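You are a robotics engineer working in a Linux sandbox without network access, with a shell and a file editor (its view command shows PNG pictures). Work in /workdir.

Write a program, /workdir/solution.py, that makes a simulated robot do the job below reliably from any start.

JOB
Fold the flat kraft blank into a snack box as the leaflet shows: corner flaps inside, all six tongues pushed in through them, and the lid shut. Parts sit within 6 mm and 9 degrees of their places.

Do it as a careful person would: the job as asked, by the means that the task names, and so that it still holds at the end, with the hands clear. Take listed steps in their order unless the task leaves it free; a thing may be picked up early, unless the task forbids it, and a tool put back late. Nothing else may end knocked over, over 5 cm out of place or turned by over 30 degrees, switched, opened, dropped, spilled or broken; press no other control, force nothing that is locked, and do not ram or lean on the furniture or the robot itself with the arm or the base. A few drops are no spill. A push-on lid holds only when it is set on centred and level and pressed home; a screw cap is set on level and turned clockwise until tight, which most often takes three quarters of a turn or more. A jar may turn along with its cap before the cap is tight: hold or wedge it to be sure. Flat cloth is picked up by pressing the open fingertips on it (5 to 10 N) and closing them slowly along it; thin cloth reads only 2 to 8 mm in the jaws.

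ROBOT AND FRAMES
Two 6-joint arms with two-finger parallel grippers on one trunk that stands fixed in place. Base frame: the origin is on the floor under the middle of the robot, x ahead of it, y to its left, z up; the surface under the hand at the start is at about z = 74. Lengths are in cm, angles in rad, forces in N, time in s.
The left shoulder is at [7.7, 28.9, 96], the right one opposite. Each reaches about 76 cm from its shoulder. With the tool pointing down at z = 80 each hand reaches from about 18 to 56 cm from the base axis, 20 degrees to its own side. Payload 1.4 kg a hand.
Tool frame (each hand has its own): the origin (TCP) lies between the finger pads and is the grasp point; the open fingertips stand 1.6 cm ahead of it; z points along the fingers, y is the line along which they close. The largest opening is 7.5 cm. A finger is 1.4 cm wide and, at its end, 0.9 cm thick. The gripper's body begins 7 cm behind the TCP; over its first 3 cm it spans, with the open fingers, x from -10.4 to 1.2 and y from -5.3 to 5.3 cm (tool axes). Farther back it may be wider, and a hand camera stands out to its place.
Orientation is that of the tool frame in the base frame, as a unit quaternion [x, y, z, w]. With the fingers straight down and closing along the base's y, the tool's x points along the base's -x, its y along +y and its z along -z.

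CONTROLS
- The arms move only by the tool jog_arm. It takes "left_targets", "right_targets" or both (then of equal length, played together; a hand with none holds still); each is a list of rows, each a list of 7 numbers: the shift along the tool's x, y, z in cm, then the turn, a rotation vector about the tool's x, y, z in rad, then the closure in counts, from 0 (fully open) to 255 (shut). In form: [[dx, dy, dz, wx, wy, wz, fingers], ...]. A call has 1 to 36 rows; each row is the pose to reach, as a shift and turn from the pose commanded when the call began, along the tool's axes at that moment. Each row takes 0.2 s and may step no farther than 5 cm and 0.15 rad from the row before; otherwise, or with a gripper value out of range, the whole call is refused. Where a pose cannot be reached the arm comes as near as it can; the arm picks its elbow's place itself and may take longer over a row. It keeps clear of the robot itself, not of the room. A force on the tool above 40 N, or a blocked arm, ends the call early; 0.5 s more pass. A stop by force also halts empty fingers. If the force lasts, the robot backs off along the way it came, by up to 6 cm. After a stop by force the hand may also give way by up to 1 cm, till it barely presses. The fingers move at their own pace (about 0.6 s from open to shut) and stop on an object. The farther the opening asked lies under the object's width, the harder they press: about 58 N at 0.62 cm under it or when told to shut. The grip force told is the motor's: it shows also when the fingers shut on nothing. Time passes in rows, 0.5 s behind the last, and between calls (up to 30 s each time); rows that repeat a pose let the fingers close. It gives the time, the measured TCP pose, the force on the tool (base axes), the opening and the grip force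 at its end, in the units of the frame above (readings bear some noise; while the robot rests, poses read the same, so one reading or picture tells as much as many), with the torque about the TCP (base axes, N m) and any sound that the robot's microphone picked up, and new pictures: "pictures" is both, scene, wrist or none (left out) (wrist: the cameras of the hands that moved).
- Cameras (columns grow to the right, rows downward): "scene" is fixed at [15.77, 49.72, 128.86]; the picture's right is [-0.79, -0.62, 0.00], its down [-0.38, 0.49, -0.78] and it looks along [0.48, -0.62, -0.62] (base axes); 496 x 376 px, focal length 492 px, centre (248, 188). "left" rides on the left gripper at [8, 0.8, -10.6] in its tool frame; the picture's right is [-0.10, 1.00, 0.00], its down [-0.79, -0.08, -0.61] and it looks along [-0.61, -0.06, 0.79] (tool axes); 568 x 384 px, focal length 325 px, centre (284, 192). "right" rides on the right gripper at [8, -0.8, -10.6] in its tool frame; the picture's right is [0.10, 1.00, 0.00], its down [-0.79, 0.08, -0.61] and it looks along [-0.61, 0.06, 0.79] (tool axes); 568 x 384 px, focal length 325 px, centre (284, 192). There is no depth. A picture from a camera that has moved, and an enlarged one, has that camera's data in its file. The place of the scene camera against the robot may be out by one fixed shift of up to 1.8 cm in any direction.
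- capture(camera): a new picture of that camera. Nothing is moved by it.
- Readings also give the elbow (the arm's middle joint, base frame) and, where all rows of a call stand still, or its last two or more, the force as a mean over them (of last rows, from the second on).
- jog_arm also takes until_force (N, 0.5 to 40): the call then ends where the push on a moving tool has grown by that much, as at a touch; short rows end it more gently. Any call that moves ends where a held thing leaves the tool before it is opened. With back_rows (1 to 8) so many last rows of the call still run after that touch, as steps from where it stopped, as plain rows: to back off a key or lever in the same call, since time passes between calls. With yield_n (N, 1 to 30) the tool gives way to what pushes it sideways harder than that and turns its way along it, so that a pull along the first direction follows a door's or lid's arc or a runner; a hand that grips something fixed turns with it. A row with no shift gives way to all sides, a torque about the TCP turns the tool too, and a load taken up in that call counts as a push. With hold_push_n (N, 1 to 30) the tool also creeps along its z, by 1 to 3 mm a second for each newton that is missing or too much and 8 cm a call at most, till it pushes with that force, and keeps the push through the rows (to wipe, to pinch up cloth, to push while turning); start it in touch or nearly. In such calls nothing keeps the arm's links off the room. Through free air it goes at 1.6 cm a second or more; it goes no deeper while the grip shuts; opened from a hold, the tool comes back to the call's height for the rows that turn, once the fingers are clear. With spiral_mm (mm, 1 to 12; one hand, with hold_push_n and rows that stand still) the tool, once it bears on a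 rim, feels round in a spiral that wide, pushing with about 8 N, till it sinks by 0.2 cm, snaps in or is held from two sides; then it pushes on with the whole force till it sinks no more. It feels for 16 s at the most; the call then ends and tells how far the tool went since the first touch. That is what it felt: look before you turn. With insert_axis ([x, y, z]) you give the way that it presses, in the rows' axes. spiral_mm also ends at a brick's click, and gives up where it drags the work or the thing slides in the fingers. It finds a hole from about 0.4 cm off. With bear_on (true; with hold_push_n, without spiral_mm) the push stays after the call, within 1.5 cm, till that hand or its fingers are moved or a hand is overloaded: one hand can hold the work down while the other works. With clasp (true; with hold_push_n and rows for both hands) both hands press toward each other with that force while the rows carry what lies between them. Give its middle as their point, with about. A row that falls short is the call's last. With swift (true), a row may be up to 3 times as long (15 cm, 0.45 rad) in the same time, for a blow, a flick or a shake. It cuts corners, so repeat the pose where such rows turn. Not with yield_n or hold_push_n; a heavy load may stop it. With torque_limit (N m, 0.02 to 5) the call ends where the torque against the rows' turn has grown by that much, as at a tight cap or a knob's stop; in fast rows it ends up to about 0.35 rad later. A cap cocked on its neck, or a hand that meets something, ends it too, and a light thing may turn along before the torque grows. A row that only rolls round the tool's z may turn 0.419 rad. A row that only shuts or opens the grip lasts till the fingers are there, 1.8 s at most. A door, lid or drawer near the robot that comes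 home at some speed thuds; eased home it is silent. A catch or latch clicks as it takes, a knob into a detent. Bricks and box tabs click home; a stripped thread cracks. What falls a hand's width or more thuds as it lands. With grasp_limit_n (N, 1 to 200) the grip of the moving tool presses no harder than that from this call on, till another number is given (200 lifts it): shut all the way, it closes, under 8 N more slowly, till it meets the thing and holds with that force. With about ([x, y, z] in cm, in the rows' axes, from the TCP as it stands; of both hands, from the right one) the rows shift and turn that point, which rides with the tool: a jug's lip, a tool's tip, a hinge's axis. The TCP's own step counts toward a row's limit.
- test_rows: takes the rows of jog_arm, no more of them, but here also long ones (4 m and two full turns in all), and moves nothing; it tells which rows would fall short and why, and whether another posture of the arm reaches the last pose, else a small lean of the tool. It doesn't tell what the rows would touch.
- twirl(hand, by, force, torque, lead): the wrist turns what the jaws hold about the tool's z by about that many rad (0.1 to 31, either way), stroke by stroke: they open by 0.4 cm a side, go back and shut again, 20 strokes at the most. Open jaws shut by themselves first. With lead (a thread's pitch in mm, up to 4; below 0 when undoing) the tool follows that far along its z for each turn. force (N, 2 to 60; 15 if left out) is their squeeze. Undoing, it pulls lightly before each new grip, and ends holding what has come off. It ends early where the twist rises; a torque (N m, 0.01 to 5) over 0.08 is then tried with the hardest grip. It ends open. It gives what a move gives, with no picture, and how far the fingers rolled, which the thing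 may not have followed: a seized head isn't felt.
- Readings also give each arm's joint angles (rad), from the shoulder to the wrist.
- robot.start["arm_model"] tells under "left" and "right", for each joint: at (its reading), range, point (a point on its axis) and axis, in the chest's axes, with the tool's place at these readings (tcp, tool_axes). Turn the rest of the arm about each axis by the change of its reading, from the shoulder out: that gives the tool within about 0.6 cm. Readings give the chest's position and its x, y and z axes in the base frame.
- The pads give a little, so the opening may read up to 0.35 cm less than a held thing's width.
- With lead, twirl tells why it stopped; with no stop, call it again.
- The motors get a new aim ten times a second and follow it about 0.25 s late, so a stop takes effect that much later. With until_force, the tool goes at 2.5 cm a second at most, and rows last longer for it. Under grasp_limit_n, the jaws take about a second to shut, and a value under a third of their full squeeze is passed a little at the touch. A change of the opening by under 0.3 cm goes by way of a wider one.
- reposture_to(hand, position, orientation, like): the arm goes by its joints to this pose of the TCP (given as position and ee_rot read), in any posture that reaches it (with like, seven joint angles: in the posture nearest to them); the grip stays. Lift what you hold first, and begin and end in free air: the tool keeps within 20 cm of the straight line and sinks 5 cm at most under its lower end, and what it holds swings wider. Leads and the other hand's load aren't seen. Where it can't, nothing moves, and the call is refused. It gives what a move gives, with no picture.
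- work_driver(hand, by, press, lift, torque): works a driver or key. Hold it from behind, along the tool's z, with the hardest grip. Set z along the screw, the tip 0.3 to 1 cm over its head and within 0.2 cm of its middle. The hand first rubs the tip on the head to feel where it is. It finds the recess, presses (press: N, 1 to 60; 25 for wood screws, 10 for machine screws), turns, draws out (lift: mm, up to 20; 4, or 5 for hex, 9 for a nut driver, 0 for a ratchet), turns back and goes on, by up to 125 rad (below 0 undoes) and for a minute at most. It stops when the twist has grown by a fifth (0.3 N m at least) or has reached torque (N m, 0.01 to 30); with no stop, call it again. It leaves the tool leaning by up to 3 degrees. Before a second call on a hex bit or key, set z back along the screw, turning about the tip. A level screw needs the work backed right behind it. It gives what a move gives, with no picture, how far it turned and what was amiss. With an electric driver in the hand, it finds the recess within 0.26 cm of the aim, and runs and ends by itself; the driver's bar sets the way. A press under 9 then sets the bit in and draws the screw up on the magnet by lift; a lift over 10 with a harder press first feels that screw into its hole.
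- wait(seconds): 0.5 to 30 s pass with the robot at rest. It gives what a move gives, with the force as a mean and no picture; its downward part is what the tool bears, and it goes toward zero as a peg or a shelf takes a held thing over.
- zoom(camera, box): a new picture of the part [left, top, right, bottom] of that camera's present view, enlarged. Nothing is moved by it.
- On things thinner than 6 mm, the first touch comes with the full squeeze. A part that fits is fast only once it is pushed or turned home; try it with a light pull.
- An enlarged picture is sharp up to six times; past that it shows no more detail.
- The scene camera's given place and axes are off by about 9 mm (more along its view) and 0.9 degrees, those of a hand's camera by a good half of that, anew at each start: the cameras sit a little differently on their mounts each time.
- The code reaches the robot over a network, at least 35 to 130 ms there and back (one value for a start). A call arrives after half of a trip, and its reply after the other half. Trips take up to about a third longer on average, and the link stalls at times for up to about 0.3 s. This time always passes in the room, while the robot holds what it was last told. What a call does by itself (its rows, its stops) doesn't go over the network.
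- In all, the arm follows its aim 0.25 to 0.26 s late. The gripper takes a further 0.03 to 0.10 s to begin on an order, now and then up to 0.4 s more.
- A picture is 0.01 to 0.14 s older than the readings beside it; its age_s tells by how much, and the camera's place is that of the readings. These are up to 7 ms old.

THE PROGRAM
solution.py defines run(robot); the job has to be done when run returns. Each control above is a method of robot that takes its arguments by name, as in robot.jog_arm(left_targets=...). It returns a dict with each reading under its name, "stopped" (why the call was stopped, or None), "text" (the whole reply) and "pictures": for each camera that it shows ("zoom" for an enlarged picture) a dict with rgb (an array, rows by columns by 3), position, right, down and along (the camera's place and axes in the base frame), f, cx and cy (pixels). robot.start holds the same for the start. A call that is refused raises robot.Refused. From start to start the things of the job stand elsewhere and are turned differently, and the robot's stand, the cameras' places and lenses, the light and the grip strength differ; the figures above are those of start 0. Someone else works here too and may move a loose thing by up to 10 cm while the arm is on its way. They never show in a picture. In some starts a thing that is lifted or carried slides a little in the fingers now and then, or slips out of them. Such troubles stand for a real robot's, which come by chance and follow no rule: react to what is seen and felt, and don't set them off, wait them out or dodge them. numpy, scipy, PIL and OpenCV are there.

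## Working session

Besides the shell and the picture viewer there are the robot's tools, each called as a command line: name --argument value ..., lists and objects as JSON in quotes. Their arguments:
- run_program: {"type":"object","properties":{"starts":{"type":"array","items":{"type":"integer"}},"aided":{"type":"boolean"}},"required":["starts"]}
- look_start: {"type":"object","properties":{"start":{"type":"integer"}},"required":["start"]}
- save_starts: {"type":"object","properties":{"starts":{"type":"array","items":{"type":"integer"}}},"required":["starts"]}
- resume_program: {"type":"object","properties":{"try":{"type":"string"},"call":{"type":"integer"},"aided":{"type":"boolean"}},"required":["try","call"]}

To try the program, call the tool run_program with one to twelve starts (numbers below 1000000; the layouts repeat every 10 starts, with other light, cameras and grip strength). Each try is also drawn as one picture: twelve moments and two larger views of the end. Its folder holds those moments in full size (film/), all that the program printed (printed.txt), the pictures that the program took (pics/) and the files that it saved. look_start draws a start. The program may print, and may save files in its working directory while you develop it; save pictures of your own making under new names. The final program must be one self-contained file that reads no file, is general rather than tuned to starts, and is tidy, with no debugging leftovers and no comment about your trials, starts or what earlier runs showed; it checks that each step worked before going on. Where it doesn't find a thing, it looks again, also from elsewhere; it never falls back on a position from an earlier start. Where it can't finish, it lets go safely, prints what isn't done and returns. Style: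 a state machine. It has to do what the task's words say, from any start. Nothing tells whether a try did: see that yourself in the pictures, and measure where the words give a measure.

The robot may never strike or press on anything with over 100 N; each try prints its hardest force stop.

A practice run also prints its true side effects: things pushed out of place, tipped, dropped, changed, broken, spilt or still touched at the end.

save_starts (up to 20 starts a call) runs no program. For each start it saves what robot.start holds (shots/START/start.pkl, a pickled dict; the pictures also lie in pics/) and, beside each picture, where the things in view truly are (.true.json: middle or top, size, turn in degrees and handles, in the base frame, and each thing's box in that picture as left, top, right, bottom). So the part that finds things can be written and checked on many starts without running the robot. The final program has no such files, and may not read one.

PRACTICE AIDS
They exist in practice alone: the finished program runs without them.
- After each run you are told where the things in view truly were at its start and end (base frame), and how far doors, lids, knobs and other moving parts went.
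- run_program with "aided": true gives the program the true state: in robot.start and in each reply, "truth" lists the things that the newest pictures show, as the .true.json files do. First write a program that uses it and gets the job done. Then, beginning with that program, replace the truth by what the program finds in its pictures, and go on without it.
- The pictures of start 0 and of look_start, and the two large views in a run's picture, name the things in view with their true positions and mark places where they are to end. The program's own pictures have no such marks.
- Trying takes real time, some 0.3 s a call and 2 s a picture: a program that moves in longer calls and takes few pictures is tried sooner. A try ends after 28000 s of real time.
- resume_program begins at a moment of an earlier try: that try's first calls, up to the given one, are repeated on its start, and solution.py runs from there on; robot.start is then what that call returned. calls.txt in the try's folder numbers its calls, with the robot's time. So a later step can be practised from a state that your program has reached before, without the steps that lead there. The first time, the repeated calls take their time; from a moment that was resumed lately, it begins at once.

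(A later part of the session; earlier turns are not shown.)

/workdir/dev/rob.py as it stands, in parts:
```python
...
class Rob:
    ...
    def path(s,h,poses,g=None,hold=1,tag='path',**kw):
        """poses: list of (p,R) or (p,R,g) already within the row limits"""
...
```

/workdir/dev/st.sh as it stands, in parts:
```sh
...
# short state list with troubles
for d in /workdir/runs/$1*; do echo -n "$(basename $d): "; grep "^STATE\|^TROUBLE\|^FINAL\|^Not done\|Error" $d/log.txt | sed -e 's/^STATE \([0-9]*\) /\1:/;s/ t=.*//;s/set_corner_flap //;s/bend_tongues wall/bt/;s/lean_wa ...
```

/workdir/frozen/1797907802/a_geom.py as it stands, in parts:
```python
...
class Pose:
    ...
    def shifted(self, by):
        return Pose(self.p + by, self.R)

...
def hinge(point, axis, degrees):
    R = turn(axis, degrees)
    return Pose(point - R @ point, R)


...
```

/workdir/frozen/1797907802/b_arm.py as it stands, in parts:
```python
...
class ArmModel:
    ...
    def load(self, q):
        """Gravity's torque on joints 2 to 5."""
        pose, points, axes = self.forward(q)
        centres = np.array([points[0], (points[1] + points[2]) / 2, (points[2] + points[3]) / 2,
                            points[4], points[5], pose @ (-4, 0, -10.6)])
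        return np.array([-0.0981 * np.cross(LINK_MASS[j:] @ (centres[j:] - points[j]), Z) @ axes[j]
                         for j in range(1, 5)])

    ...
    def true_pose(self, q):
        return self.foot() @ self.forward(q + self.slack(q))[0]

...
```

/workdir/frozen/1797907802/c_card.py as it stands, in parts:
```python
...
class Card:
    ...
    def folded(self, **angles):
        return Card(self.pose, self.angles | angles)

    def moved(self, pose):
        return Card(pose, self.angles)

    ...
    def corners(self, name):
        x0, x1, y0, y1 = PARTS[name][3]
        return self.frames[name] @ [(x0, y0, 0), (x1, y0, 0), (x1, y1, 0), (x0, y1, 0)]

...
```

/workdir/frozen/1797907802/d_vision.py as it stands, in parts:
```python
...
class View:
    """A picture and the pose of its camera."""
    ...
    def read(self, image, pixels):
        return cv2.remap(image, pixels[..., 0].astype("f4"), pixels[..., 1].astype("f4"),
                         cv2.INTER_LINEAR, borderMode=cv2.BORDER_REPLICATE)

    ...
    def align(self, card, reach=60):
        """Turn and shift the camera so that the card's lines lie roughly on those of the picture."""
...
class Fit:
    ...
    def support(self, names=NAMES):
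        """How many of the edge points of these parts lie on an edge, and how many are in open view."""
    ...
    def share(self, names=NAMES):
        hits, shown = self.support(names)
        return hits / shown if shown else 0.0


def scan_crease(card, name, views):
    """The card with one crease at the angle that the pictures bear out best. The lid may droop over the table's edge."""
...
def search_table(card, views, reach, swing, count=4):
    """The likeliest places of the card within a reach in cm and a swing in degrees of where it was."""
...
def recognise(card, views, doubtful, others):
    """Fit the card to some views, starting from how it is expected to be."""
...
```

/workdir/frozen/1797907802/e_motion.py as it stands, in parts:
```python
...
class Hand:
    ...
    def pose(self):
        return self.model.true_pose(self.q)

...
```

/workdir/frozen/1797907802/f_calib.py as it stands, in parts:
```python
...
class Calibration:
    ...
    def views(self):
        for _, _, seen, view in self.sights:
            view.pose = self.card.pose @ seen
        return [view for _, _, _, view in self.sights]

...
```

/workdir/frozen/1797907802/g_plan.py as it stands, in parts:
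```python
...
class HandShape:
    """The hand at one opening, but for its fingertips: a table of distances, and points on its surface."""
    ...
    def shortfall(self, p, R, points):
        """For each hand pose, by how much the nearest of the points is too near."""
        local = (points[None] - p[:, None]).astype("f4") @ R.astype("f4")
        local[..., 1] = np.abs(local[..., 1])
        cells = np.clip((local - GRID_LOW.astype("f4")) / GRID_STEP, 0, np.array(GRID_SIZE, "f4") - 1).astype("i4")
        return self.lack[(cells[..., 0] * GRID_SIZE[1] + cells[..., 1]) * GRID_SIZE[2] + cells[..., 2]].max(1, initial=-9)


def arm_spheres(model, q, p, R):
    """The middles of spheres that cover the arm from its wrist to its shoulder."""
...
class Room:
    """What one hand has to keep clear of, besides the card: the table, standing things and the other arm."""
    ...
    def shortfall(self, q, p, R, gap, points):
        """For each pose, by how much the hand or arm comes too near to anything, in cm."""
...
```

```bash
cd /workdir && cat src/g_plan.py; sed -n 1,59p src/e_motion.py; grep -h "TROUBLE" runs/07[6-9]_*/log.txt runs/08[0-8]_*/log.txt | sed 's/TROUBLE [0-9]* //; s/time_s.*</ </' | cut -c1-150 | sort | uniq -c | sort -rn | head -40; grep -H "out of reach" runs/07[6-9]_*/log.txt runs/08[0-8]_*/log.txt | grep NOTE | cut -c1-220
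```

```text
from f_calib import *  # DEV

# ---------------------------------------------------------------- keeping clear

TIP_HALF, TIP_THICK, TIP_LENGTH = 0.7, 0.9, 1.3
# The steps of a finger behind its tip: least x, most x, thickness, and from where to where along z.
FINGER_STEPS = ((-3.3, 0.7, 1.05, -3.0, -TIP_LENGTH), (-4.8, 0.7, 1.7, -4.7, -3.0),
                (-7.8, 0.8, 2.4, -6.4, -4.7), (-10.4, 1.0, 2.8, -8.1, -6.4))
# The body, the motor, the camera's bar and the camera: least x, most x, half width, and from where to where along z.
BODY_BLOCKS = ((-10.4, 1.2, 5.3, -11.6, -8.1), (-7.5, -1.3, 3.1, -18.0, -11.6),
               (-1.3, 7.0, 1.5, -14.5, -11.5), (6.2, 10.8, 2.9, -15.8, -11.4))
GRID_LOW, GRID_STEP, GRID_SIZE = vec(-15, 0, -22), 0.2, (150, 55, 130)
ARM_RADII = vec(3.4, 4, 4, 4.6, 4.3, 4.3, 4.3, 7, 4.5, 4.5, 4.5)
BENCH = vec(14.2, 90.5)  # The front and the top of what the arms stand on.


def wanted_room(z):
    """The clearance that a part of the hand should have, by its place along the fingers."""
    return 0.3 + 0.09 * np.abs(z)


class HandShape:
    """The hand at one opening, but for its fingertips: a table of distances, and points on its surface."""

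    known = {}

    @classmethod
    def of(cls, gap):
        gap = round(2 * gap) / 2
        if gap not in cls.known:
            cls.known[gap] = cls(gap)
        return cls.known[gap]

    def __init__(self, gap):
        boxes = [((x0, gap / 2, z0), (x1, gap / 2 + t, z1)) for x0, x1, t, z0, z1 in FINGER_STEPS]
        boxes += [((x0, -half, z0), (x1, half, z1)) for x0, x1, half, z0, z1 in BODY_BLOCKS]
        axes = np.ix_(*(GRID_LOW[k] + GRID_STEP * (np.arange(GRID_SIZE[k], dtype="f4") + 0.5) for k in range(3)))
        distance, skin, corners = np.inf, [], []
        for low, high in boxes:
            x, y, z = (np.maximum(low[k] - axes[k], axes[k] - high[k]) for k in range(3))
            outside = np.sqrt(np.maximum(x, 0) ** 2 + np.maximum(y, 0) ** 2 + np.maximum(z, 0) ** 2)
            distance = np.minimum(distance, outside + np.minimum(np.maximum(np.maximum(x, y), z), 0))
            grid = np.stack(np.meshgrid(*(np.linspace(a, b, int((b - a) / 1.6) + 2) for a, b in zip(low, high))), -1)
            ends = ((grid == low) | (grid == high)).sum(-1)
            skin.append(grid[ends > 0])
            corners.append(grid[ends == 3])
        self.lack = (wanted_room(axes[2]) - distance).astype("f4").ravel()
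        skin.append([(0, gap / 2 + 0.3, 0)])
        self.skin, self.corners = (np.unique(np.vstack([np.vstack(v), np.vstack(v) * (1, -1, 1)]), axis=0)
                                   for v in (skin, corners))

    def shortfall(self, p, R, points):
        """For each hand pose, by how much the nearest of the points is too near."""
        local = (points[None] - p[:, None]).astype("f4") @ R.astype("f4")
        local[..., 1] = np.abs(local[..., 1])
        cells = np.clip((local - GRID_LOW.astype("f4")) / GRID_STEP, 0, np.array(GRID_SIZE, "f4") - 1).astype("i4")
        return self.lack[(cells[..., 0] * GRID_SIZE[1] + cells[..., 1]) * GRID_SIZE[2] + cells[..., 2]].max(1, initial=-9)


def arm_spheres(model, q, p, R):
    """The middles of spheres that cover the arm from its wrist to its shoulder."""
    angles = q - JOINT_SQUARE
    swing, pitches = -model.side * angles[:, :1], np.cumsum(angles[:, 1:4], 1).T[..., None]
    out = np.cos(swing) * X + np.sin(swing) * Y
    ahead, up = np.cos(pitches) * out - np.sin(pitches) * Z, np.sin(pitches) * out + np.cos(pitches) * Z
    wrist, shoulder = p + R @ WRIST_IN_HAND, vec(6, 30 * model.side, 96) + 2 * out
    return np.stack([wrist, wrist + 8 * ahead[2] - 0.5 * up[2], wrist + 5 * ahead[2] + 4 * up[2]]
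                    + [wrist + WRIST_DROP * up[2] - 6 * k * ahead[1] for k in range(4)]
                    + [shoulder + UPPER_ARM * k / 4 * up[0] for k in (4, 3, 2, 1)], 1)


def spread_card():
    """Points over all panels, each with the distance from the fingertips within which it counts."""
    rows = []
    for name in PANELS:
        x0, x1, y0, y1 = PARTS[name][3]
        nx, ny = 4 * int((x1 - x0) / 1.4 + 1), 4 * int((y1 - y0) / 1.4 + 1)
        for i in range(nx + 1):
            for j in range(ny + 1):
                level = (i % 2 + j % 2 == 0) + (i % 4 + j % 4 == 0) + (i in (0, nx) or j in (0, ny))
                rows.append((NAMES.index(name), x0 + (x1 - x0) * i / nx, y0 + (y1 - y0) * j / ny, 0,
                             (4.5, 9, 99, 99)[level]))
    rows = np.array(rows)
    return rows[:, 0].astype(int), rows[:, 1:4], rows[:, 4]


SKIN_PART, SKIN_POINT, SKIN_RANGE = spread_card()


def card_skin(card, near, without=()):
    R = np.array([card.frames[name].R for name in NAMES])[SKIN_PART]
    points = np.einsum("nij,nj->ni", R, SKIN_POINT) + np.array([card.frames[name].p for name in NAMES])[SKIN_PART]
    wanted = ~np.isin(SKIN_PART, [NAMES.index(name) for name in without])
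    return points[wanted & (np.linalg.norm(points - near, axis=1) < SKIN_RANGE)]


class Room:
    """What one hand has to keep clear of, besides the card: the table, standing things and the other arm."""

    def __init__(self, hand, things, other=None, places=()):
        """The other arm is taken to be at all of its places, each given by joint angles and opening."""
        self.model, self.things, self.spheres = hand.model, things, np.full((len(ARM_RADII), 3), 999.0)
        for q, gap in places:
            pose = other.model.true_pose(q)
            self.things = np.vstack([self.things, pose @ HandShape.of(gap).skin])
            self.spheres = np.vstack([self.spheres, arm_spheres(other.model, q[None], pose.p[None], pose.R[None])[0]])

    def joints(self, p, R):
        back = self.model.foot().inv()
        return self.model.inverse(back @ p, back.R @ R) - self.model.cal[ZEROS]

    def shortfall(self, q, p, R, gap, points):
        """For each pose, by how much the hand or arm comes too near to anything, in cm."""
        shape, middle = HandShape.of(gap), p.mean(0)
        points = np.vstack([points, self.things])
        points = points[np.linalg.norm(points - middle, axis=1) < 32 + np.ptp(p, axis=0).max()]
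        heights = p[:, 2:] + R[:, 2] @ shape.corners.T - TABLE
        arm = arm_spheres(self.model, q, p, R)
        body = np.concatenate([arm, (p[:, None] + (R @ [(-4.4, -7.5, -1.5, 8.5), (0,) * 4,
                                                        (-14, -9, -9, -13.5)]).transpose(0, 2, 1))], 1)
        radii = np.r_[ARM_RADII, 3.5, 5.5, 5.5, 3]
        between = np.linalg.norm(body[:, :, None] - self.spheres, axis=3) - radii[:, None]
        between -= np.resize(ARM_RADII, len(self.spheres))
        near = np.linalg.norm(arm[:, :5, None] - points[::5], axis=3).min(2, initial=99) - ARM_RADII[:5]
        bench = np.linalg.norm(np.maximum(body[..., ::2] - BENCH, 0), axis=2) - radii - 3 * (np.arange(len(radii)) == 0)
        return np.max([shape.shortfall(p, R, points), (wanted_room(shape.corners[:, 2]) - heights).max(1),
                       3 * (2 - bench.min(1)), 10 * (-1.2 - q[:, 3]),
                       2.2 - between.min((1, 2)), 1.2 - near.min(1), (2 + TABLE + ARM_RADII - arm[..., 2]).max(1)], 0)


class Touch:
    """A station of a stroke: the card as it then is, and where the hand is to be.

    The hand's point `lead` lies at the point. With a normal, the fingertips stand on the plane through the point.
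    `finger` picks one finger of an open hand. The tool's axes are those of the stroke, turned by `ride`.
    The parts in `without` are meant to be touched."""

    def __init__(self, card, point, normal=None, gap=SHUT, finger=0, lead=(0, 0, 0), ride=np.eye(3), without=()):
        self.card, self.point, self.normal, self.ride = card, point, normal, ride
        self.gap, self.finger, self.without = gap, finger, without
        self.lead = vec(*lead) + finger * (gap + TIP_THICK) / 2 * Y

    def place(self, axes):
        R = self.ride @ axes
        p = self.point - R @ self.lead
        if self.normal is not None:
            half = vec(TIP_HALF, TIP_THICK / 2 if self.finger else TIP_THICK + self.gap / 2, 0)
            p = p + (np.abs(self.normal @ R) @ half)[..., None] * self.normal
        return p, R

    def pose(self, axes=np.eye(3)):
        return Pose(*self.place(axes))


def stroke_cost(room, touches, R=np.eye(3)[None], liking=lambda R: 0):
    """The cost of a stroke with each of the tool axes R, and its worst shortfall of clearance."""
    cost, worst = np.zeros(len(R)) + liking(R), np.full(len(R), -np.inf)
    places = [touch.place(R) for touch in touches]
    joints = [room.joints(*place) for place in places]
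    spare = np.min([np.minimum(q - JOINT_LOW, JOINT_HIGH - q).min(1) for q in joints], 0)
    stretch = np.min([q[:, 2] for q in joints], 0)
    straight = np.maximum(0.7 - stretch, 0) + 7 * np.maximum(0.6 - stretch, 0)  # A nearly straight arm sways.
    cost += np.where(spare > 0.07, 3 * np.maximum(0.25 - spare, 0) + straight, np.inf)
    for k in np.argsort([min(k % 3, 1) for k in range(len(touches))], kind="stable"):
        live = np.flatnonzero(cost + 3 * np.maximum(worst, 0) < np.min(cost) + 8)
        worst[np.setdiff1d(np.arange(len(R)), live)] = np.inf
        if len(live):
            touch = touches[k]
            lack = room.shortfall(joints[k][live], places[k][0][live], places[k][1][live], touch.gap,
                                  card_skin(touch.card, places[k][0][live].mean(0), touch.without))
            worst[live] = np.maximum(worst[live], lack)
    return cost + 3 * np.maximum(worst, 0) + 0.3 * np.maximum(worst, -1), worst


def find_way(room, start, end, gap, card):
    """Joint angles from which to which the arm swings to get from start to end without touching anything."""
    model = room.model

    def lack(joints):
        poses = [model.true_pose(q) for q in joints]
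        p, R = np.array([pose.p for pose in poses]), np.array([pose.R for pose in poses])
        points = card_skin(card, p[p[:, 2].argmin()])
        tips = p[:, None] + R[:, None, :, 1] * vec(-0.5, 0.5)[:, None] * gap
        near = np.linalg.norm(tips[:, :, None] - points, axis=3).min((1, 2))
        return np.max([room.shortfall(np.array(joints), p, R, gap, points), 1.8 - near, TABLE + 1.5 - p[:, 2]], 0)

    def free(a, b):
        count = int(np.abs(nodes[a] - nodes[b]) @ LEVERS / 1.5) + 2
        joints = nodes[a] + np.linspace(0, 1, count)[:, None] * (nodes[b] - nodes[a])
        allowed = np.max([ends[k] - np.abs(joints - nodes[k]) @ LEVERS / 12 for k in (0, 1)], 0)
        return np.all(lack(joints) < np.maximum(allowed, 0) + 0.15)

    def offer(q):
        if q is not None and lack([q])[0] < np.maximum(ends - np.abs(q - nodes[:2]) @ LEVERS / 12, 0).max():
            nodes.append(q)

    nodes, ends, verdicts = [start, end], lack([start, end]) + 0.2, {}
    for attempt in range(7):
        for _ in range(30):
            share = RANDOM.choice([0, 1, RANDOM.uniform()], p=(0.35, 0.35, 0.3))
            near = model.true_pose(start + share * (end - start))
            reach = RANDOM.uniform(2, 9 + 4 * attempt)
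            pose = near.backed(reach * RANDOM.uniform()).shifted(reach * (RANDOM.uniform() * Z + RANDOM.normal(0, 0.2, 3)))
            q = model.joints_for(Pose(pose.p, rot(RANDOM.normal(0, 0.02 * reach, 3)) @ pose.R), 0.08)
            offer(q)
            if q is not None and attempt > 1:
                offer(q - np.eye(6)[0] * RANDOM.uniform(0.1, 0.6))
        lengths = np.abs(np.array(nodes)[:, None] - nodes) @ LEVERS + 3
        for pair, verdict in verdicts.items():
            lengths[pair] *= verdict
        for _ in range(150):
            before = dijkstra(lengths, indices=0, return_predecessors=True)[1]
            if before[1] < 0:
                break
            way = [1]
            while way[0]:
                way.insert(0, before[way[0]])
            for a, b in zip(way, way[1:]):
                if (a, b) not in verdicts:
                    verdicts[a, b] = verdicts[b, a] = free(a, b)
                if not verdicts[a, b]:
                    lengths[a, b] = lengths[b, a] = 0
                    break
            else:
                return [nodes[k] for k in way[1:]]
    return None
from d_vision import *  # DEV

# ---------------------------------------------------------------- moving

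SHUT, OPEN, WIDEST = 0.0, 7.5, 7.5
FRICTION = vec(2, 5.5, 3.5, 4.5, 3.5, 3.3) / 1000  # How far each joint trails its command, in rad.
STIFFNESS = vec(80, 80, 80, 10, 10, 10) * 100  # Of each joint, in N cm a rad.
LEVERS = vec(40, 35, 30, 22, 18, 9)  # About how far the hand moves with each joint, in cm a rad.
LONGEST_ROW = vec(4.7, 0.143)  # In cm and in rad.
MOST_LEAD = vec(8, 0.12)  # An arm that trails its command by much more, in cm or in rad at a joint, counts as blocked.


class Trouble(Exception):
    """A step did not go as planned."""


class Hand:
    """One arm: its model, what it was last told and what it last read."""

    def __init__(self, name, reply):
        self.name, self.model = name, ArmModel(1 if name == "left" else -1)
        self.read(reply)
        self.halt(self.reading)
        self.gap, self.checks = OPEN, 1000

    def read(self, reply):
        self.reading = Pose(reply[self.name + "_position"],
                            Rotation.from_quat(reply[self.name + "_ee_rot"]).as_matrix())
        q = np.delete(vec(*reply[self.name + "_joint angles"]), 2)
        pose, points, axes = self.model.forward(q)
        tcp = pose.backed(TIP).p
        slopes = np.cross(axes, tcp - points).T
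        self.q = q + slopes.T @ np.linalg.solve(slopes @ slopes.T + 100 * np.eye(3), self.reading.p - tcp)
        self.opening, self.force = reply[self.name + "_opening"], vec(*reply[self.name + "_force"])  # DEV

    def halt(self, sent):
        """Give up the present goal and take up from where the hand is. The robot holds the pose `sent`."""
        self.sent, self.goal, self.trim, self.checks = sent, self.q, np.zeros(6), 0
        self.push = self.pushing = np.zeros(3)

    def check(self):
        """After a stop, the pose that the robot holds is known only roughly. Each arrival in free air tells more."""
        self.checks = 1 if np.linalg.norm(self.pose.p - self.target.p) > 1 else self.checks + 1
        self.sent = self.sent.toward(self.model.forward(self.q + self.trim)[0].backed(TIP), 1 / self.checks)

    @property
    def pose(self):
        return self.model.true_pose(self.q)

    @property
    def target(self):
        return self.model.true_pose(self.goal)

    def joints_for(self, pose):
        q = self.model.joints_for(pose)
        if q is None:
            raise Trouble(f"the {self.name} hand cannot reach {pose.p.round(1)}")
        return q

     35 the left hand has no way to reach the card < shut_lid choose
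     30 the card is not to be seen < look_again survey
      9 the left hand has no way to reach the card < tuck_flap choose
      9 the card is not where it was < bend_tongues crease sight
      6 the card is not where it was < push_lid_tongue poke sight
      4 the right hand has no way to reach the card < look_again survey look_at choose
      4 the front wall does not rise < roll_up
      4 a move ended early: stopped in row 1 (right hand): the held thing left the tool; the commanded pose is now the measured one < push_lid_tongue hold_lip
      3 the right hand finds no free way < look_again survey look_at go
      3 the fingers do not catch the card's edge < roll_up lift catch
      3 the card is not to be seen < roll_up push_wall survey
      3 a move ended early:  < place drag let_go withdraw move play
      3 a move ended early:  < look_again survey park go play
      3 a move ended early:  < look_again survey look_at go play
      2 the fingers do not catch the card's edge < set_lid_flap set_upright fold lift catch
      2 the fingers do not catch the card's edge < set_corner_flap set_upright fold lift catch
      2 the card is not to be seen < tuck_flap survey
      2 the card is not to be seen < push_lid_tongue survey
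      2 the card is not to be seen < lean_wall set_upright survey
      2 a move ended early: stopped in row 3 (left hand): the force on the tool passed its limit at 40 N (the readings are from after the stop); the commanded
      2 a move ended early:  < roll_up move play
      2 a move ended early:  < place drag pin press play
      1 the right hand finds no free way < set_corner_flap set_upright survey park go
      1 the left hand has no way to reach the card < press_rim choose
      1 the left hand has no way to reach the card < look_again survey look_at choose
      1 the left hand has no way to reach the card < lean_wall set_upright lean_out pinch_stroke choose
      1 the fingers do not catch the card's edge < set_skirt set_upright fold lift catch
      1 the card is not where it was < tuck_flap pinch confirm
      1 the card is not to be seen < shut_lid survey
      1 the card is not to be seen < set_skirt set_upright survey
      1 the card is not to be seen < set_corner_flap set_upright survey
      1 a move ended early: stopped in row 5 (right hand): the force on the tool passed its limit at 40 N (the readings are from after the stop); the commande
      1 a move ended early: stopped in row 2 (right hand): the held thing left the tool; the commanded pose is now the measured one < push_lid_tongue hold_lip
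      1 a move ended early: stopped in row 2 (left hand): the force on the tool passed its limit at 40 N (the readings are from after the stop); the commanded
      1 a move ended early: stopped in row 1 (left hand): the force on the tool passed its limit at 40 N (the readings are from after the stop); the commanded
      1 a move ended early:  < roll_up pin press play
      1 a move ended early:  < roll_up park go play
      1 a move ended early:  < press_rim withdraw move play
      1 a move ended early:  < press_rim press play
runs/076_start32/log.txt:  NOTE 652 None ["left hand out of reach, approached as far as the arm can: row 19 (row 19: the arm would meet the robot's body; short by 1.0 cm and 0.017 rad)"]
runs/076_start32/log.txt:  NOTE 655 None ["left hand out of reach, approached as far as the arm can: row 1 (row 1: the arm would meet the robot's body; short by 1.3 cm and 0.0 rad)"]
runs/076_start32/log.txt:  NOTE 676 None ["left hand out of reach, approached as far as the arm can: row 19 (row 19: the arm would meet the robot's body; short by 0.5 cm and 0.0 rad)"]
runs/076_start32/log.txt:  NOTE 700 None ["left hand out of reach, approached as far as the arm can: row 19 (row 19: the arm would meet the robot's body; short by 3.2 cm and 0.035 rad)"]
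runs/076_start32/log.txt:  NOTE 703 None ["left hand out of reach, approached as far as the arm can: row 1 (row 1: the arm would meet the robot's body; short by 1.2 cm and 0.0 rad)"]
runs/078_start58/log.txt:  NOTE 687 None ['right hand out of reach, approached as far as the arm can: row 8 (row 8: the arm would meet the other arm; short by 0.4 cm and 0.017 rad)']
runs/082_start88/log.txt:  NOTE 891 None ['left hand out of reach, approached as far as the arm can: row 2 (row 2: the arm would meet the other arm; short by 0.5 cm and 0.017 rad)']
runs/082_start88/log.txt:  NOTE 893 None ['right hand out of reach, approached as far as the arm can: row 1 (row 1: the arm would meet the other arm; short by 0.9 cm and 0.035 rad)']
runs/082_start88/log.txt:  NOTE 927 None ["left hand out of reach, approached as far as the arm can: row 3 (row 3: the arm would meet the robot's body; short by 0.3 cm and 0.0 rad)"]
runs/083_start90/log.txt:  NOTE 100 None ['right hand out of reach, approached as far as the arm can: row 4 (row 4: the arm would meet the other arm; short by 0.8 cm and 0.0 rad)']
runs/083_start90/log.txt:  NOTE 106 None ['right hand out of reach, approached as far as the arm can: row 1 (row 1: the arm would meet the other arm; short by 1.0 cm and 0.0 rad)']
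runs/083_start90/log.txt:  NOTE 107 None ['left hand out of reach, approached as far as the arm can: row 1 (row 1: the arm would meet the other arm; short by 2.5 cm and 0.017 rad)']
runs/083_start92/log.txt:  NOTE 94 None ['right hand out of reach, approached as far as the arm can: row 4 (row 4: the arm would meet the other arm; short by 0.8 cm and 0.0 rad)']
runs/083_start92/log.txt:  NOTE 99 None ['right hand out of reach, approached as far as the arm can: row 5 (row 5: the arm would meet the other arm; short by 0.7 cm and 0.0 rad)']
runs/083_start92/log.txt:  NOTE 100 None ['right hand out of reach, approached as far as the arm can: row 1 (row 1: the arm would meet the other arm; short by 1.4 cm and 0.0 rad)']
runs/083_start92/log.txt:  NOTE 101 None ['left hand out of reach, approached as far as the arm can: row 1 (row 1: the arm would meet the other arm; short by 2.5 cm and 0.017 rad)']
runs/083_start94/log.txt:  NOTE 96 None ['right hand out of reach, approached as far as the arm can: row 1 (row 1: the arm would meet the other arm; short by 0.6 cm and 0.0 rad)']
runs/083_start94/log.txt:  NOTE 101 None ['right hand out of reach, approached as far as the arm can: row 4 (row 4: the arm would meet the other arm; short by 0.9 cm and 0.0 rad)']
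runs/083_start94/log.txt:  NOTE 102 None ['right hand out of reach, approached as far as the arm can: row 1 (row 1: the arm would meet the other arm; short by 1.4 cm and 0.0 rad)']
runs/083_start94/log.txt:  NOTE 103 None ['left hand out of reach, approached as far as the arm can: row 1 (row 1: the arm would meet the other arm; short by 2.4 cm and 0.017 rad)']
runs/083_start94/log.txt:  NOTE 108 None ['right hand out of reach, approached as far as the arm can: row 4 (row 4: the arm would meet the other arm; short by 0.8 cm and 0.0 rad)']
runs/083_start94/log.txt:  NOTE 109 None ['right hand out of reach, approached as far as the arm can: row 1 (row 1: the arm would meet the other arm; short by 1.3 cm and 0.0 rad)']
runs/083_start96/log.txt:  NOTE 193 None ['left hand out of reach, approached as far as the arm can: row 6 (row 6: the arm would meet the other arm; short by 0.5 cm and 0.017 rad)']
runs/083_start96/log.txt:  NOTE 213 None ['left hand out of reach, approached as far as the arm can: row 1 (row 1: the arm would meet the other arm; short by 0.8 cm and 0.017 rad)']
runs/087_start123/log.txt:  NOTE 451 None ["right hand out of reach, approached as far as the arm can: row 5 (row 5: the arm would meet the robot's body; short by 0.3 cm and 0.017 rad)"]
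runs/088_start136/log.txt:  NOTE 508 None ['right hand out of reach, approached as far as the arm can: row 5 (row 5: the arm would meet the other arm; short by 1.3 cm and 0.035 rad)']
runs/088_start136/log.txt:  NOTE 667 None ['right hand out of reach, approached as far as the arm can: row 8 (row 8: the arm would meet the other arm; short by 0.4 cm and 0.017 rad)', 'stops so far: 1, the hardest at 40 
```

```bash
cd /workdir && cat > /tmp/near.py <<'E'
import sys,re,glob,pickle
sys.path.insert(0,'src'); sys.path.insert(0,'dev')
from i_job import *
for f in sorted(glob.glob('runs/0[78]*/log.txt')):
    T=open(f).read()
    for m in re.finditer(r'left_joint angles: (\[.*?\]).*?right_joint angles: (\[.*?\]).*?(left|right) hand out of reach.*?row \d+: (.*?)\)',T,re.S):
        if len(m[0])>900: continue
        ql,qr=(np.delete(vec(*eval(m[k])),2) for k in (1,2))
        snaps=sorted(glob.glob(f[:-7]+'snap_*.pkl'),key=lambda s:int(s.split('_')[-1][:-4]))
        try: w=pickle.load(open(snaps[-1],'rb'))
        except Exception as e: print(f,e); continue
        L,R_=w.rig.hands
        out=[]
        for h,q,o,qo in ((L,ql,R_,qr),(R_,qr,L,ql)):
            room=Room(h,np.zeros((0,3)),o,[(qo,0)]); P=h.model.true_pose(q); p,R=P.p[None],P.R[None]
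            arm=arm_spheres(h.model,q[None],p,R)
            body = np.concatenate([arm, (p[:, None] + (R @ [(-4.4, -7.5, -1.5, 8.5), (0,) * 4,(-14, -9, -9, -13.5)]).transpose(0, 2, 1))], 1)
            radii = np.r_[ARM_RADII, 3.5, 5.5, 5.5, 3]
            b=np.linalg.norm(body[:, :, None] - room.spheres, axis=3) - radii[:, None]-np.resize(ARM_RADII, len(room.spheres))
            k=np.unravel_index(b.argmin(),b.shape)
            bench = np.linalg.norm(np.maximum(body[..., ::2] - BENCH, 0), axis=2) - radii - 3 * (np.arange(len(radii)) == 0)
            out.append('%s between %.1f (%d,%d) hand %.1f bench %.1f (%d) tot %.1f'%(h.name[0],b.min(),k[1],k[2]%11,HandShape.of(0).shortfall(p,R,room.things)[0],bench.min(),bench.argmin(),room.shortfall(q[None],p,R,0,np.zeros((0,3)))[0]))
        print(f[5:-8],m[3],m[4][:48],'|',*out)
E
python3 /tmp/near.py
```

```text
073_start29 right the arm would meet the other arm; short by 0.4 c | l between 1.8 (7,3) hand -2.1 bench 4.1 (10) tot 0.4 r between 1.8 (3,7) hand -3.3 bench 5.3 (10) tot 0.4
073_start29 left the arm would meet the other arm; short by 0.3 c | l between -1.1 (7,4) hand -4.2 bench 4.5 (10) tot 3.3 r between -1.1 (4,7) hand -5.2 bench 3.9 (10) tot 3.3
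076_start32 left the arm would meet the robot's body; short by 1. | l between 1.6 (1,10) hand -3.3 bench 0.2 (13) tot 5.3 r between 1.6 (10,1) hand -7.1 bench 7.6 (10) tot 0.6
076_start32 left the arm would meet the robot's body; short by 1. | l between 2.5 (1,9) hand -3.1 bench 0.8 (13) tot 3.5 r between 2.5 (9,1) hand -6.3 bench 7.6 (10) tot -0.3
078_start58 right the arm would meet the other arm; short by 0.4 c | l between 0.8 (12,1) hand -0.5 bench 6.9 (10) tot 1.4 r between 4.0 (1,0) hand -0.4 bench 6.7 (10) tot 0.4
082_start88 right the arm would meet the other arm; short by 0.9 c | l between 2.9 (12,1) hand -1.5 bench 3.9 (10) tot -0.7 r between 3.6 (1,3) hand -1.3 bench 5.1 (10) tot -0.9
083_start90 right the arm would meet the other arm; short by 0.8 c | l between 0.3 (13,1) hand -6.0 bench 7.6 (10) tot 1.9 r between 8.0 (2,0) hand -4.7 bench 5.0 (10) tot -0.1
083_start92 right the arm would meet the other arm; short by 0.8 c | l between -1.1 (12,1) hand -6.5 bench 7.6 (10) tot 3.3 r between 7.7 (1,1) hand -4.4 bench 5.1 (10) tot 1.1
083_start94 right the arm would meet the other arm; short by 0.6 c | l between -0.0 (12,1) hand -7.2 bench 7.6 (10) tot 2.2 r between 7.7 (2,1) hand -2.3 bench 4.2 (10) tot -0.2
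083_start94 right the arm would meet the other arm; short by 0.8 c | l between 0.1 (12,2) hand -7.1 bench 7.6 (10) tot 2.1 r between 8.6 (2,1) hand -2.2 bench 4.3 (10) tot 0.1
087_start123 right the arm would meet the robot's body; short by 0. | l between 9.2 (13,1) hand -9.0 bench 7.6 (10) tot -7.0 r between 16.8 (1,0) hand -4.2 bench 1.9 (3) tot 0.3
088_start136 right the arm would meet the other arm; short by 1.3 c | l between 2.1 (3,1) hand 0.2 bench 6.6 (10) tot 0.2 r between 2.1 (1,3) hand -0.1 bench 7.6 (10) tot 0.1
088_start136 right the arm would meet the other arm; short by 0.4 c | l between 1.1 (13,1) hand -2.4 bench 6.8 (10) tot 1.1 r between 5.0 (1,0) hand -1.7 bench 5.7 (0) tot 0.0
```

```bash
cd /workdir && ls runs/088_start136/ | head -80 | tr '\n' ' '; sed -n '520,537p' runs/088_start136/calls.txt; ls runs/088_start136/film; grep -A14 "TROUBLE 534" runs/088_start136/log.txt | cut -c1-400 | head -5; sed -n 1,60p dev/devkit.py
```

```text
calls.txt confirm_1016.pkl confirm_1046.pkl confirm_1052.pkl confirm_1073.pkl confirm_1081.pkl confirm_110.pkl confirm_1127.pkl confirm_1174.pkl confirm_1191.pkl confirm_1208.pkl confirm_1224.pkl confirm_1242.pkl confirm_1259.pkl confirm_1275.pkl confirm_1291.pkl confirm_1309.pkl confirm_138.pkl confirm_168.pkl confirm_199.pkl confirm_227.pkl confirm_255.pkl confirm_320.pkl confirm_357.pkl confirm_362.pkl confirm_382.pkl confirm_458.pkl confirm_466.pkl confirm_486.pkl confirm_526.pkl confirm_555.pkl confirm_597.pkl confirm_644.pkl confirm_685.pkl confirm_690.pkl confirm_722.pkl confirm_728.pkl confirm_748.pkl confirm_769.pkl confirm_799.pkl confirm_83.pkl confirm_841.pkl confirm_863.pkl confirm_867.pkl confirm_884.pkl confirm_916.pkl confirm_946.pkl confirm_977.pkl film film.png log.txt map.png pics printed.txt seen_1012.pkl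 seen_1012.png seen_1042.pkl seen_1042.png seen_105.pkl seen_105.png seen_1069.pkl seen_1069.png seen_1118.pkl seen_1118.png seen_1165.pkl seen_1165.png seen_1187.pkl seen_1187.png seen_1203.pkl seen_1203.png seen_1220.pkl seen_1220.png seen_1238.pkl seen_1238.png seen_1254.pkl seen_1254.png seen_1271.pkl seen_1271.png seen_1287.pkl seen_1287.png 520 934.6 s jog_arm
521 935.7 s wait
522 935.8 s capture
523 939.5 s jog_arm
524 942.2 s jog_arm
525 943.3 s wait
526 943.4 s capture
527 945.3 s jog_arm
528 947.7 s jog_arm
529 951.4 s jog_arm
530 952.5 s wait
531 953.6 s wait
532 954.7 s wait
533 955.8 s wait
534 956.9 s jog_arm
535 957.7 s jog_arm
536 958.5 s jog_arm
537 959.6 s jog_arm
00_0s.png
01_57s.png
02_154s.png
03_243s.png
04_375s.png
05_584s.png
06_884s.png
07_1092s.png
08_1349s.png
09_1663s.png
10_2270s.png
11_2498s.png
TROUBLE 534 a move ended early: stopped in row 3 (left hand): the force on the tool passed its limit at 40 N (the readings are from after the stop); the commanded pose is now the measured one < roll_up lift catch move play
roll up: a move ended early: stopped in row 3 (left hand): the force on the tool passed its limit at 40 N (the readings are from after the stop); the commanded pose is now the measured one
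  NOTE 535 None ['stops so far: 1, the hardest at 40 N']
  NOTE 536 None ['stops so far: 1, the hardest at 40 N']
  NOTE 537 None ['stops so far: 1, the hardest at 40 N']
"""Development helpers: logging proxy, snapshots for resume_program, overlays."""
import sys,os,pickle,glob,time
sys.path.insert(0,'/workdir/src')
import numpy as np, cv2
np.set_printoptions(precision=2,suppress=True,linewidth=220)
TN={'kraft snack box front wall':'front','kraft snack box back wall':'back','kraft snack box lid':'lid','kraft snack box lid lip':'lip'}
for s,n in (('left','L'),('right','R')):
    for a,b in (('wall','wall'),('front corner flap','frontflap'),('back corner flap','backflap'),('lid skirt','skirt'),('lid corner flap','lidflap'),('front tongue','fronttongue'),('back tongue','backtongue'),('lid tongue','lidtongue')):
        TN[f'kraft snack box {s} {a}']=b+n
class Proxy:
    def __init__(s,robot,n=0):
        s.r=robot; s.start=robot.start; s.Refused=robot.Refused; s.n=n; s.truth={}; s.box=None; s.note(robot.start)
    def note(s,r):
        for t in r.get('truth',[]) or []:
            if t['name'] in TN: s.truth[TN[t['name']]]=(t['now'],s.n)
            elif t['name']=='kraft snack box': s.box=(t,s.n)
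    def __getattr__(s,k):
        def f(**kw):
            r=getattr(s.r,k)(**kw); s.n+=1; s.note(r)
            if k not in('capture','zoom','test_rows'):
                ex=[l for l in r['text'].split('\n') if l and not l.startswith(('left_','right_','time_s','chest','left joints','right joints'))]
                if r['stopped'] or ex: print('  NOTE',s.n,r['stopped'],ex)
            return r
        return f
    def __getstate__(s): return {'n':s.n}
    def __setstate__(s,d): s.__dict__.update(d)
    def fresh(s,since):
        return {k:v for k,(v,n) in s.truth.items() if n>=since}
def snap(obj,rig,name=''):
    pickle.dump(obj,open(f'snap_{rig.robot.n}.pkl','wb')); print(f'SNAP {os.path.basename(os.getcwd())} call {rig.robot.n} {name}')
def load(run,n,robot):
    obj=pickle.load(open(f'/workdir/runs/{run}/snap_{n}.pkl','rb'))
    rig=obj['rig'] if isinstance(obj,dict) else obj.rig
    for h in rig.hands:
        if not hasattr(h,'lens'):
            p=pickle.load(open(f"/workdir/shots/{run.split('start')[1]}/start.pkl",'rb'))['pictures'][h.name]; h.lens=np.array([p['f'],p['cx'],p['cy']],float)
        if not hasattr(h,'push'): h.push=h.pushing=np.zeros(3)
    rig.robot=Proxy(robot,n); return obj
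def draw(view,card,scale=1.0):
    from c_card import EDGE_KIND
    im=cv2.resize(view.rgb,None,fx=scale,fy=scale,interpolation=cv2.INTER_CUBIC)
    idx,_,px,_,seen=view.lines(card)
    for i,u,ok in zip(idx,px,view.inside(px,seen,0)):
        u=(u+.5)*scale-.5
        if ok: cv2.circle(im,(int(u[0]*16),int(u[1]*16)),12,[(255,0,0),(0,0,255),(0,160,0)][EDGE_KIND[i]],-1,cv2.LINE_AA,4)
    return im
def save(name,im): cv2.imwrite(name,im[...,::-1])
def tr(rig,*names,cams=('scene',)):
    n=rig.robot.n+1
    for c in cams: rig.picture(c)
    t=rig.robot.fresh(n)
    b=rig.robot.box
    return ' '.join(f'{k}={t.get(k,"?")}' for k in names)+(f" box={b[0]['centre']} {b[0]['yaw']} t{b[0]['tilt']}" if b and b[1]>=n else '')
```

```bash
cd /workdir && nproc && cat > dev/conf.py <<'E'
import sys,glob,pickle,re
sys.path.insert(0,'src'); sys.path.insert(0,'dev')
import os; os.environ['OMP_NUM_THREADS']=os.environ['OPENBLAS_NUM_THREADS']='1'
from i_job import *
from multiprocessing import Pool
cv2.setNumThreads(1)
def stat(card,pic,hp):
    rgb,f,c,prior=pic
    v=View(dict(rgb=rgb,f=f,cx=c[0]+.5,cy=c[1]+.5),prior); out=[]
    for al in (0,1):
        v.pose=v.prior=prior
        if al: v.align(card,40)
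        fit=Fit(card,[v],STILL,dict.fromkeys(PANELS[1:],4),(0.5,0.5,0.5,2,2,2))
        e=fit.views[0].pose@prior.inv(); near=hp.p
        out+=[fit.share(),np.linalg.norm(e@near-near)]
    return out
def work(f):
    card,pic,hp,name,st=pickle.load(open(f,'rb')); rng=np.random.default_rng(abs(hash(f))%2**31); res=[stat(card,pic,hp)]
    for d in (1.0,1.5,2.5,5):
        a=rng.uniform(0,7); mid=card.corners('floor').mean(0)
        res.append(stat(card.moved(hinge(mid,Z,rng.uniform(-1.5,1.5)*d).shifted(d*vec(np.cos(a),np.sin(a),0))@card.pose),pic,hp))
    return f,st,np.array(res)
if __name__=='__main__':
    fs=sorted(sum((glob.glob('runs/%s/confirm_*.pkl'%p) for p in sys.argv[1:]),[]))
    with Pool(os.cpu_count()) as P: R=P.map(work,fs)
    pickle.dump(R,open('/tmp/conf.pkl','wb'))
E
time python3 dev/conf.py '088_*' && python3 - <<'E'
import pickle,numpy as np
np.set_printoptions(precision=2,suppress=True,linewidth=200)
R=pickle.load(open('/tmp/conf.pkl','rb')); A=np.array([r[2] for r in R]); print(A.shape)
for k,d in enumerate((0,1,1.5,2.5,5)):
    print(d,*[np.percentile(A[:,k,j],(1,5,50,95,99)) for j in range(4)])
for f,st,a in R:
    if a[0,2]<0.8 or a[0,3]>0.6: print(f[5:],'>'.join(st),a[0])
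E
```

```text
2
(360, 5, 4)
0 [0.47 0.8  0.96 1.   1.  ] [0.04 0.06 0.16 0.3  0.41] [0.52 0.78 0.96 1.   1.  ] [0.04 0.07 0.17 0.72 2.15]
1 [0.38 0.47 0.67 0.97 1.  ] [0.09 0.14 0.39 0.95 1.11] [0.58 0.69 0.94 1.   1.  ] [0.49 0.65 0.97 1.46 2.14]
1.5 [0.29 0.38 0.56 0.76 0.85] [0.06 0.11 0.3  0.74 1.12] [0.5  0.64 0.9  0.99 1.  ] [0.67 0.89 1.35 1.74 2.29]
2.5 [0.24 0.29 0.5  0.66 0.76] [0.06 0.1  0.27 0.63 0.85] [0.41 0.51 0.69 0.98 0.99] [0.57 0.97 1.79 2.42 2.59]
5 [0.17 0.23 0.42 0.59 0.64] [0.05 0.07 0.22 0.54 0.65] [0.27 0.33 0.51 0.69 0.77] [0.57 0.89 1.84 2.66 3.  ]
088_start130/confirm_736.pkl stand_up>pinch [0.49 0.21 0.56 2.91]
088_start130/confirm_806.pkl shut_lid [0.94 0.14 0.93 0.65]
088_start131/confirm_681.pkl set_lid_flap>set_upright>fold>pin [0.5  0.19 0.82 1.44]
088_start132/confirm_860.pkl tuck_flap>pinch [0.84 0.46 0.67 2.01]
088_start132/confirm_877.pkl tuck_flap>pinch [0.93 0.27 0.9  0.6 ]
088_start132/confirm_909.pkl shut_lid [0.57 0.23 0.66 2.3 ]
088_start133/confirm_221.pkl set_corner_flap>set_upright>fold>pin [0.27 0.08 0.51 2.11]
088_start134/confirm_500.pkl slide_out>clasp [0.73 0.64 0.68 1.8 ]
088_start134/confirm_503.pkl slide_out>clasp [0.51 0.12 0.64 2.43]
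088_start135/confirm_764.pkl push_lid_tongue>hold_lip>pinch [0.48 0.17 0.52 1.52]
088_start136/confirm_1224.pkl tuck_flap>pinch [0.33 0.23 0.38 1.84]
088_start136/confirm_555.pkl set_corner_flap>set_upright>fold>pin [0.62 0.22 0.67 1.33]
088_start136/confirm_597.pkl roll_up>pin [0.67 0.12 0.67 0.12]
088_start136/confirm_722.pkl lean_wall>set_upright>lean_out>pin [0.62 0.09 0.52 2.02]
088_start136/confirm_728.pkl lean_wall>set_upright>lean_out>pinch [0.84 0.29 0.78 0.7 ]
088_start136/confirm_748.pkl lean_wall>set_upright>lean_out>pin [0.62 0.21 0.57 2.22]
088_start137/confirm_1022.pkl press_rim>pin [0.91 0.24 0.78 0.57]
088_start137/confirm_711.pkl push_lid_tongue>hold_lip>pinch [0.49 0.18 0.71 2.05]
088_start137/confirm_717.pkl push_lid_tongue>hold_lip>pinch [0.55 0.2  0.54 2.  ]
088_start137/confirm_971.pkl tuck_flap>pinch [0.93 0.11 0.72 1.01]
088_start138/confirm_371.pkl lean_wall>set_upright>lean_out>pin [0.44 0.36 0.56 1.71]
088_start138/confirm_376.pkl lean_wall>set_upright>lean_out>pinch [0.64 0.32 0.75 1.71]
088_start139/confirm_606.pkl roll_up>pin [0.4  0.33 0.5  1.87]
real	4m52.068s
user	9m29.108s
sys	0m8.925s
```

```bash
cd /workdir && python3 - <<'E'
import pickle,numpy as np
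np.set_printoptions(precision=2,suppress=True,linewidth=200)
R=pickle.load(open('/tmp/conf.pkl','rb')); A=np.array([r[2] for r in R])
for i in np.argsort(A[:,0,0])[:36]: print(R[i][0][5:],'>'.join(R[i][1]),A[i,0,0].round(2))
for th in (.68,.7,.72,.75): print(th,[(A[:,k,0]<th).mean().round(2) for k in range(5)])
E
cat > /tmp/rec.py <<'E'
import sys,pickle
sys.path.insert(0,'src'); sys.path.insert(0,'dev')
from i_job import *
import devkit
run,n,sn=sys.argv[1:4]
card,pics,t=pickle.load(open(f'runs/{run}/seen_{n}.pkl','rb')); w=pickle.load(open(f'runs/{run}/snap_{sn}.pkl','rb'))
views=[View(dict(rgb=rgb,f=f,cx=c[0]+.5,cy=c[1]+.5),prior) for rgb,f,c,prior in pics]
print('belief',{k:round(v) for k,v in card.angles.items() if v>3},card.pose.p,w.worked); print('true',t)
d=[name for name in PANELS if w.card.angles[name] != w.seen.angles[name]]; print(d)
def show(f): print(f.support(),f.card.pose.p,{k:round(v) for k,v in f.card.angles.items() if abs(v-t.get(k,v))>3})
show(recognise(card,views,d,w.worked))
spread=(0.5, 0.5, 0.03, 0.3, 0.3, 3)
refine=lambda g: Fit(g, views, spread, dict.fromkeys(PANELS[1:], 4), np.repeat((0.03, 0.1), 3))
show(refine(card)); show(refine(card.folded(floor=1)))
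for g in search_table(card,views,12,36): show(refine(g))
b=refine(card); print(scan_crease(b.card,'floor',b.views).angles['floor'], b.support(['floor']))
E
python3 /tmp/rec.py 088_start136 551 541
```

```text
088_start133/confirm_221.pkl set_corner_flap>set_upright>fold>pin 0.27
088_start136/confirm_1224.pkl tuck_flap>pinch 0.33
088_start139/confirm_606.pkl roll_up>pin 0.4
088_start138/confirm_371.pkl lean_wall>set_upright>lean_out>pin 0.44
088_start135/confirm_764.pkl push_lid_tongue>hold_lip>pinch 0.48
088_start130/confirm_736.pkl stand_up>pinch 0.49
088_start137/confirm_711.pkl push_lid_tongue>hold_lip>pinch 0.49
088_start131/confirm_681.pkl set_lid_flap>set_upright>fold>pin 0.5
088_start134/confirm_503.pkl slide_out>clasp 0.51
088_start137/confirm_717.pkl push_lid_tongue>hold_lip>pinch 0.55
088_start132/confirm_909.pkl shut_lid 0.57
088_start136/confirm_748.pkl lean_wall>set_upright>lean_out>pin 0.62
088_start136/confirm_555.pkl set_corner_flap>set_upright>fold>pin 0.62
088_start136/confirm_722.pkl lean_wall>set_upright>lean_out>pin 0.62
088_start138/confirm_376.pkl lean_wall>set_upright>lean_out>pinch 0.64
088_start136/confirm_597.pkl roll_up>pin 0.67
088_start134/confirm_500.pkl slide_out>clasp 0.73
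088_start137/confirm_660.pkl set_lid_flap>set_upright>fold>pin 0.8
088_start136/confirm_1242.pkl tuck_flap>pinch 0.8
088_start136/confirm_1208.pkl state>pinch 0.8
088_start130/confirm_788.pkl tuck_flap>pinch 0.8
088_start136/confirm_1309.pkl press_rim>pin 0.81
088_start132/confirm_893.pkl state>pinch 0.82
088_start132/confirm_860.pkl tuck_flap>pinch 0.84
088_start136/confirm_728.pkl lean_wall>set_upright>lean_out>pinch 0.84
088_start135/confirm_875.pkl tuck_flap>pinch 0.84
088_start136/confirm_1073.pkl push_lid_tongue>hold_lip>pinch 0.85
088_start133/confirm_889.pkl tuck_flap>pinch 0.85
088_start139/confirm_1034.pkl tuck_flap>pinch 0.85
088_start135/confirm_842.pkl stand_up>pinch 0.86
088_start137/confirm_822.pkl set_lid_flap>set_upright>fold>pin 0.86
088_start137/confirm_802.pkl set_lid_flap>set_upright>lean_out>pinch 0.87
088_start137/confirm_640.pkl set_skirt>set_upright>lean_out>pinch 0.87
088_start130/confirm_771.pkl tuck_flap>pinch 0.88
088_start130/confirm_616.pkl push_lid_tongue>hold_lip>pinch 0.88
088_start139/confirm_891.pkl push_lid_tongue>hold_lip>pinch 0.88
0.68 [np.float64(0.04), np.float64(0.54), np.float64(0.84), np.float64(0.97), np.float64(1.0)]
0.7 [np.float64(0.04), np.float64(0.6), np.float64(0.88), np.float64(0.98), np.float64(1.0)]
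0.72 [np.float64(0.04), np.float64(0.67), np.float64(0.91), np.float64(0.98), np.float64(1.0)]
0.75 [np.float64(0.05), np.float64(0.74), np.float64(0.94), np.float64(0.99), np.float64(1.0)]
belief {'floor': 21, 'front': 54, 'lip': 11, 'wallL': 66, 'frontflapL': 89, 'backflapL': 85, 'skirtL': 13, 'fronttongueL': 63, 'backtongueL': 63, 'wallR': 66, 'frontflapR': 88, 'backflapR': 87, 'skirtR': 13, 'fronttongueR': 66, 'backtongueR': 68} [49.59  0.51 73.88] {'frontflapR', 'wallR', 'frontflapL', 'floor', 'backflapR', 'backflapL', 'wallL', 'lid', 'front'}
true {'lidtongueL': -0.0, 'skirtL': 12.0, 'lip': 12.0, 'fronttongueL': 62.9, 'backtongueL': 62.7, 'lid': -8.4, 'wallL': 65.5, 'backflapL': 84.4, 'frontflapL': 87.8, 'lidflapR': -0.1, 'lidtongueR': -0.0, 'skirtR': 12.0, 'front': 51.3, 'backflapR': 86.1, 'backtongueR': 69.8, 'wallR': 66.1, 'fronttongueR': 65.5, 'frontflapR': 87.4, 'floor': 1.1}
[]
(1274, 1658) [48.57 -0.33 73.86] {'floor': 20, 'front': 93, 'wallR': 58, 'frontflapR': 57}
(718, 1768) [49.31  0.33 73.87] {'floor': 21, 'lid': -2, 'lip': 0, 'wallR': 63}
(1020, 1805) [48.93  0.11 73.89] {'lip': 6, 'backflapL': 79}
(1284, 1727) [48.57 -0.32 73.87] {'floor': 21, 'wallR': 61}
(777, 1675) [48.61 -2.89 73.88] {'floor': 21}
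(511, 1307) [48.67 -7.25 73.88] {'floor': 22, 'frontflapR': 92, 'lidflapR': 3}
(453, 1404) [48.13  8.67 73.89] {'floor': 22, 'wallL': 62}
104 (0, 58)
```

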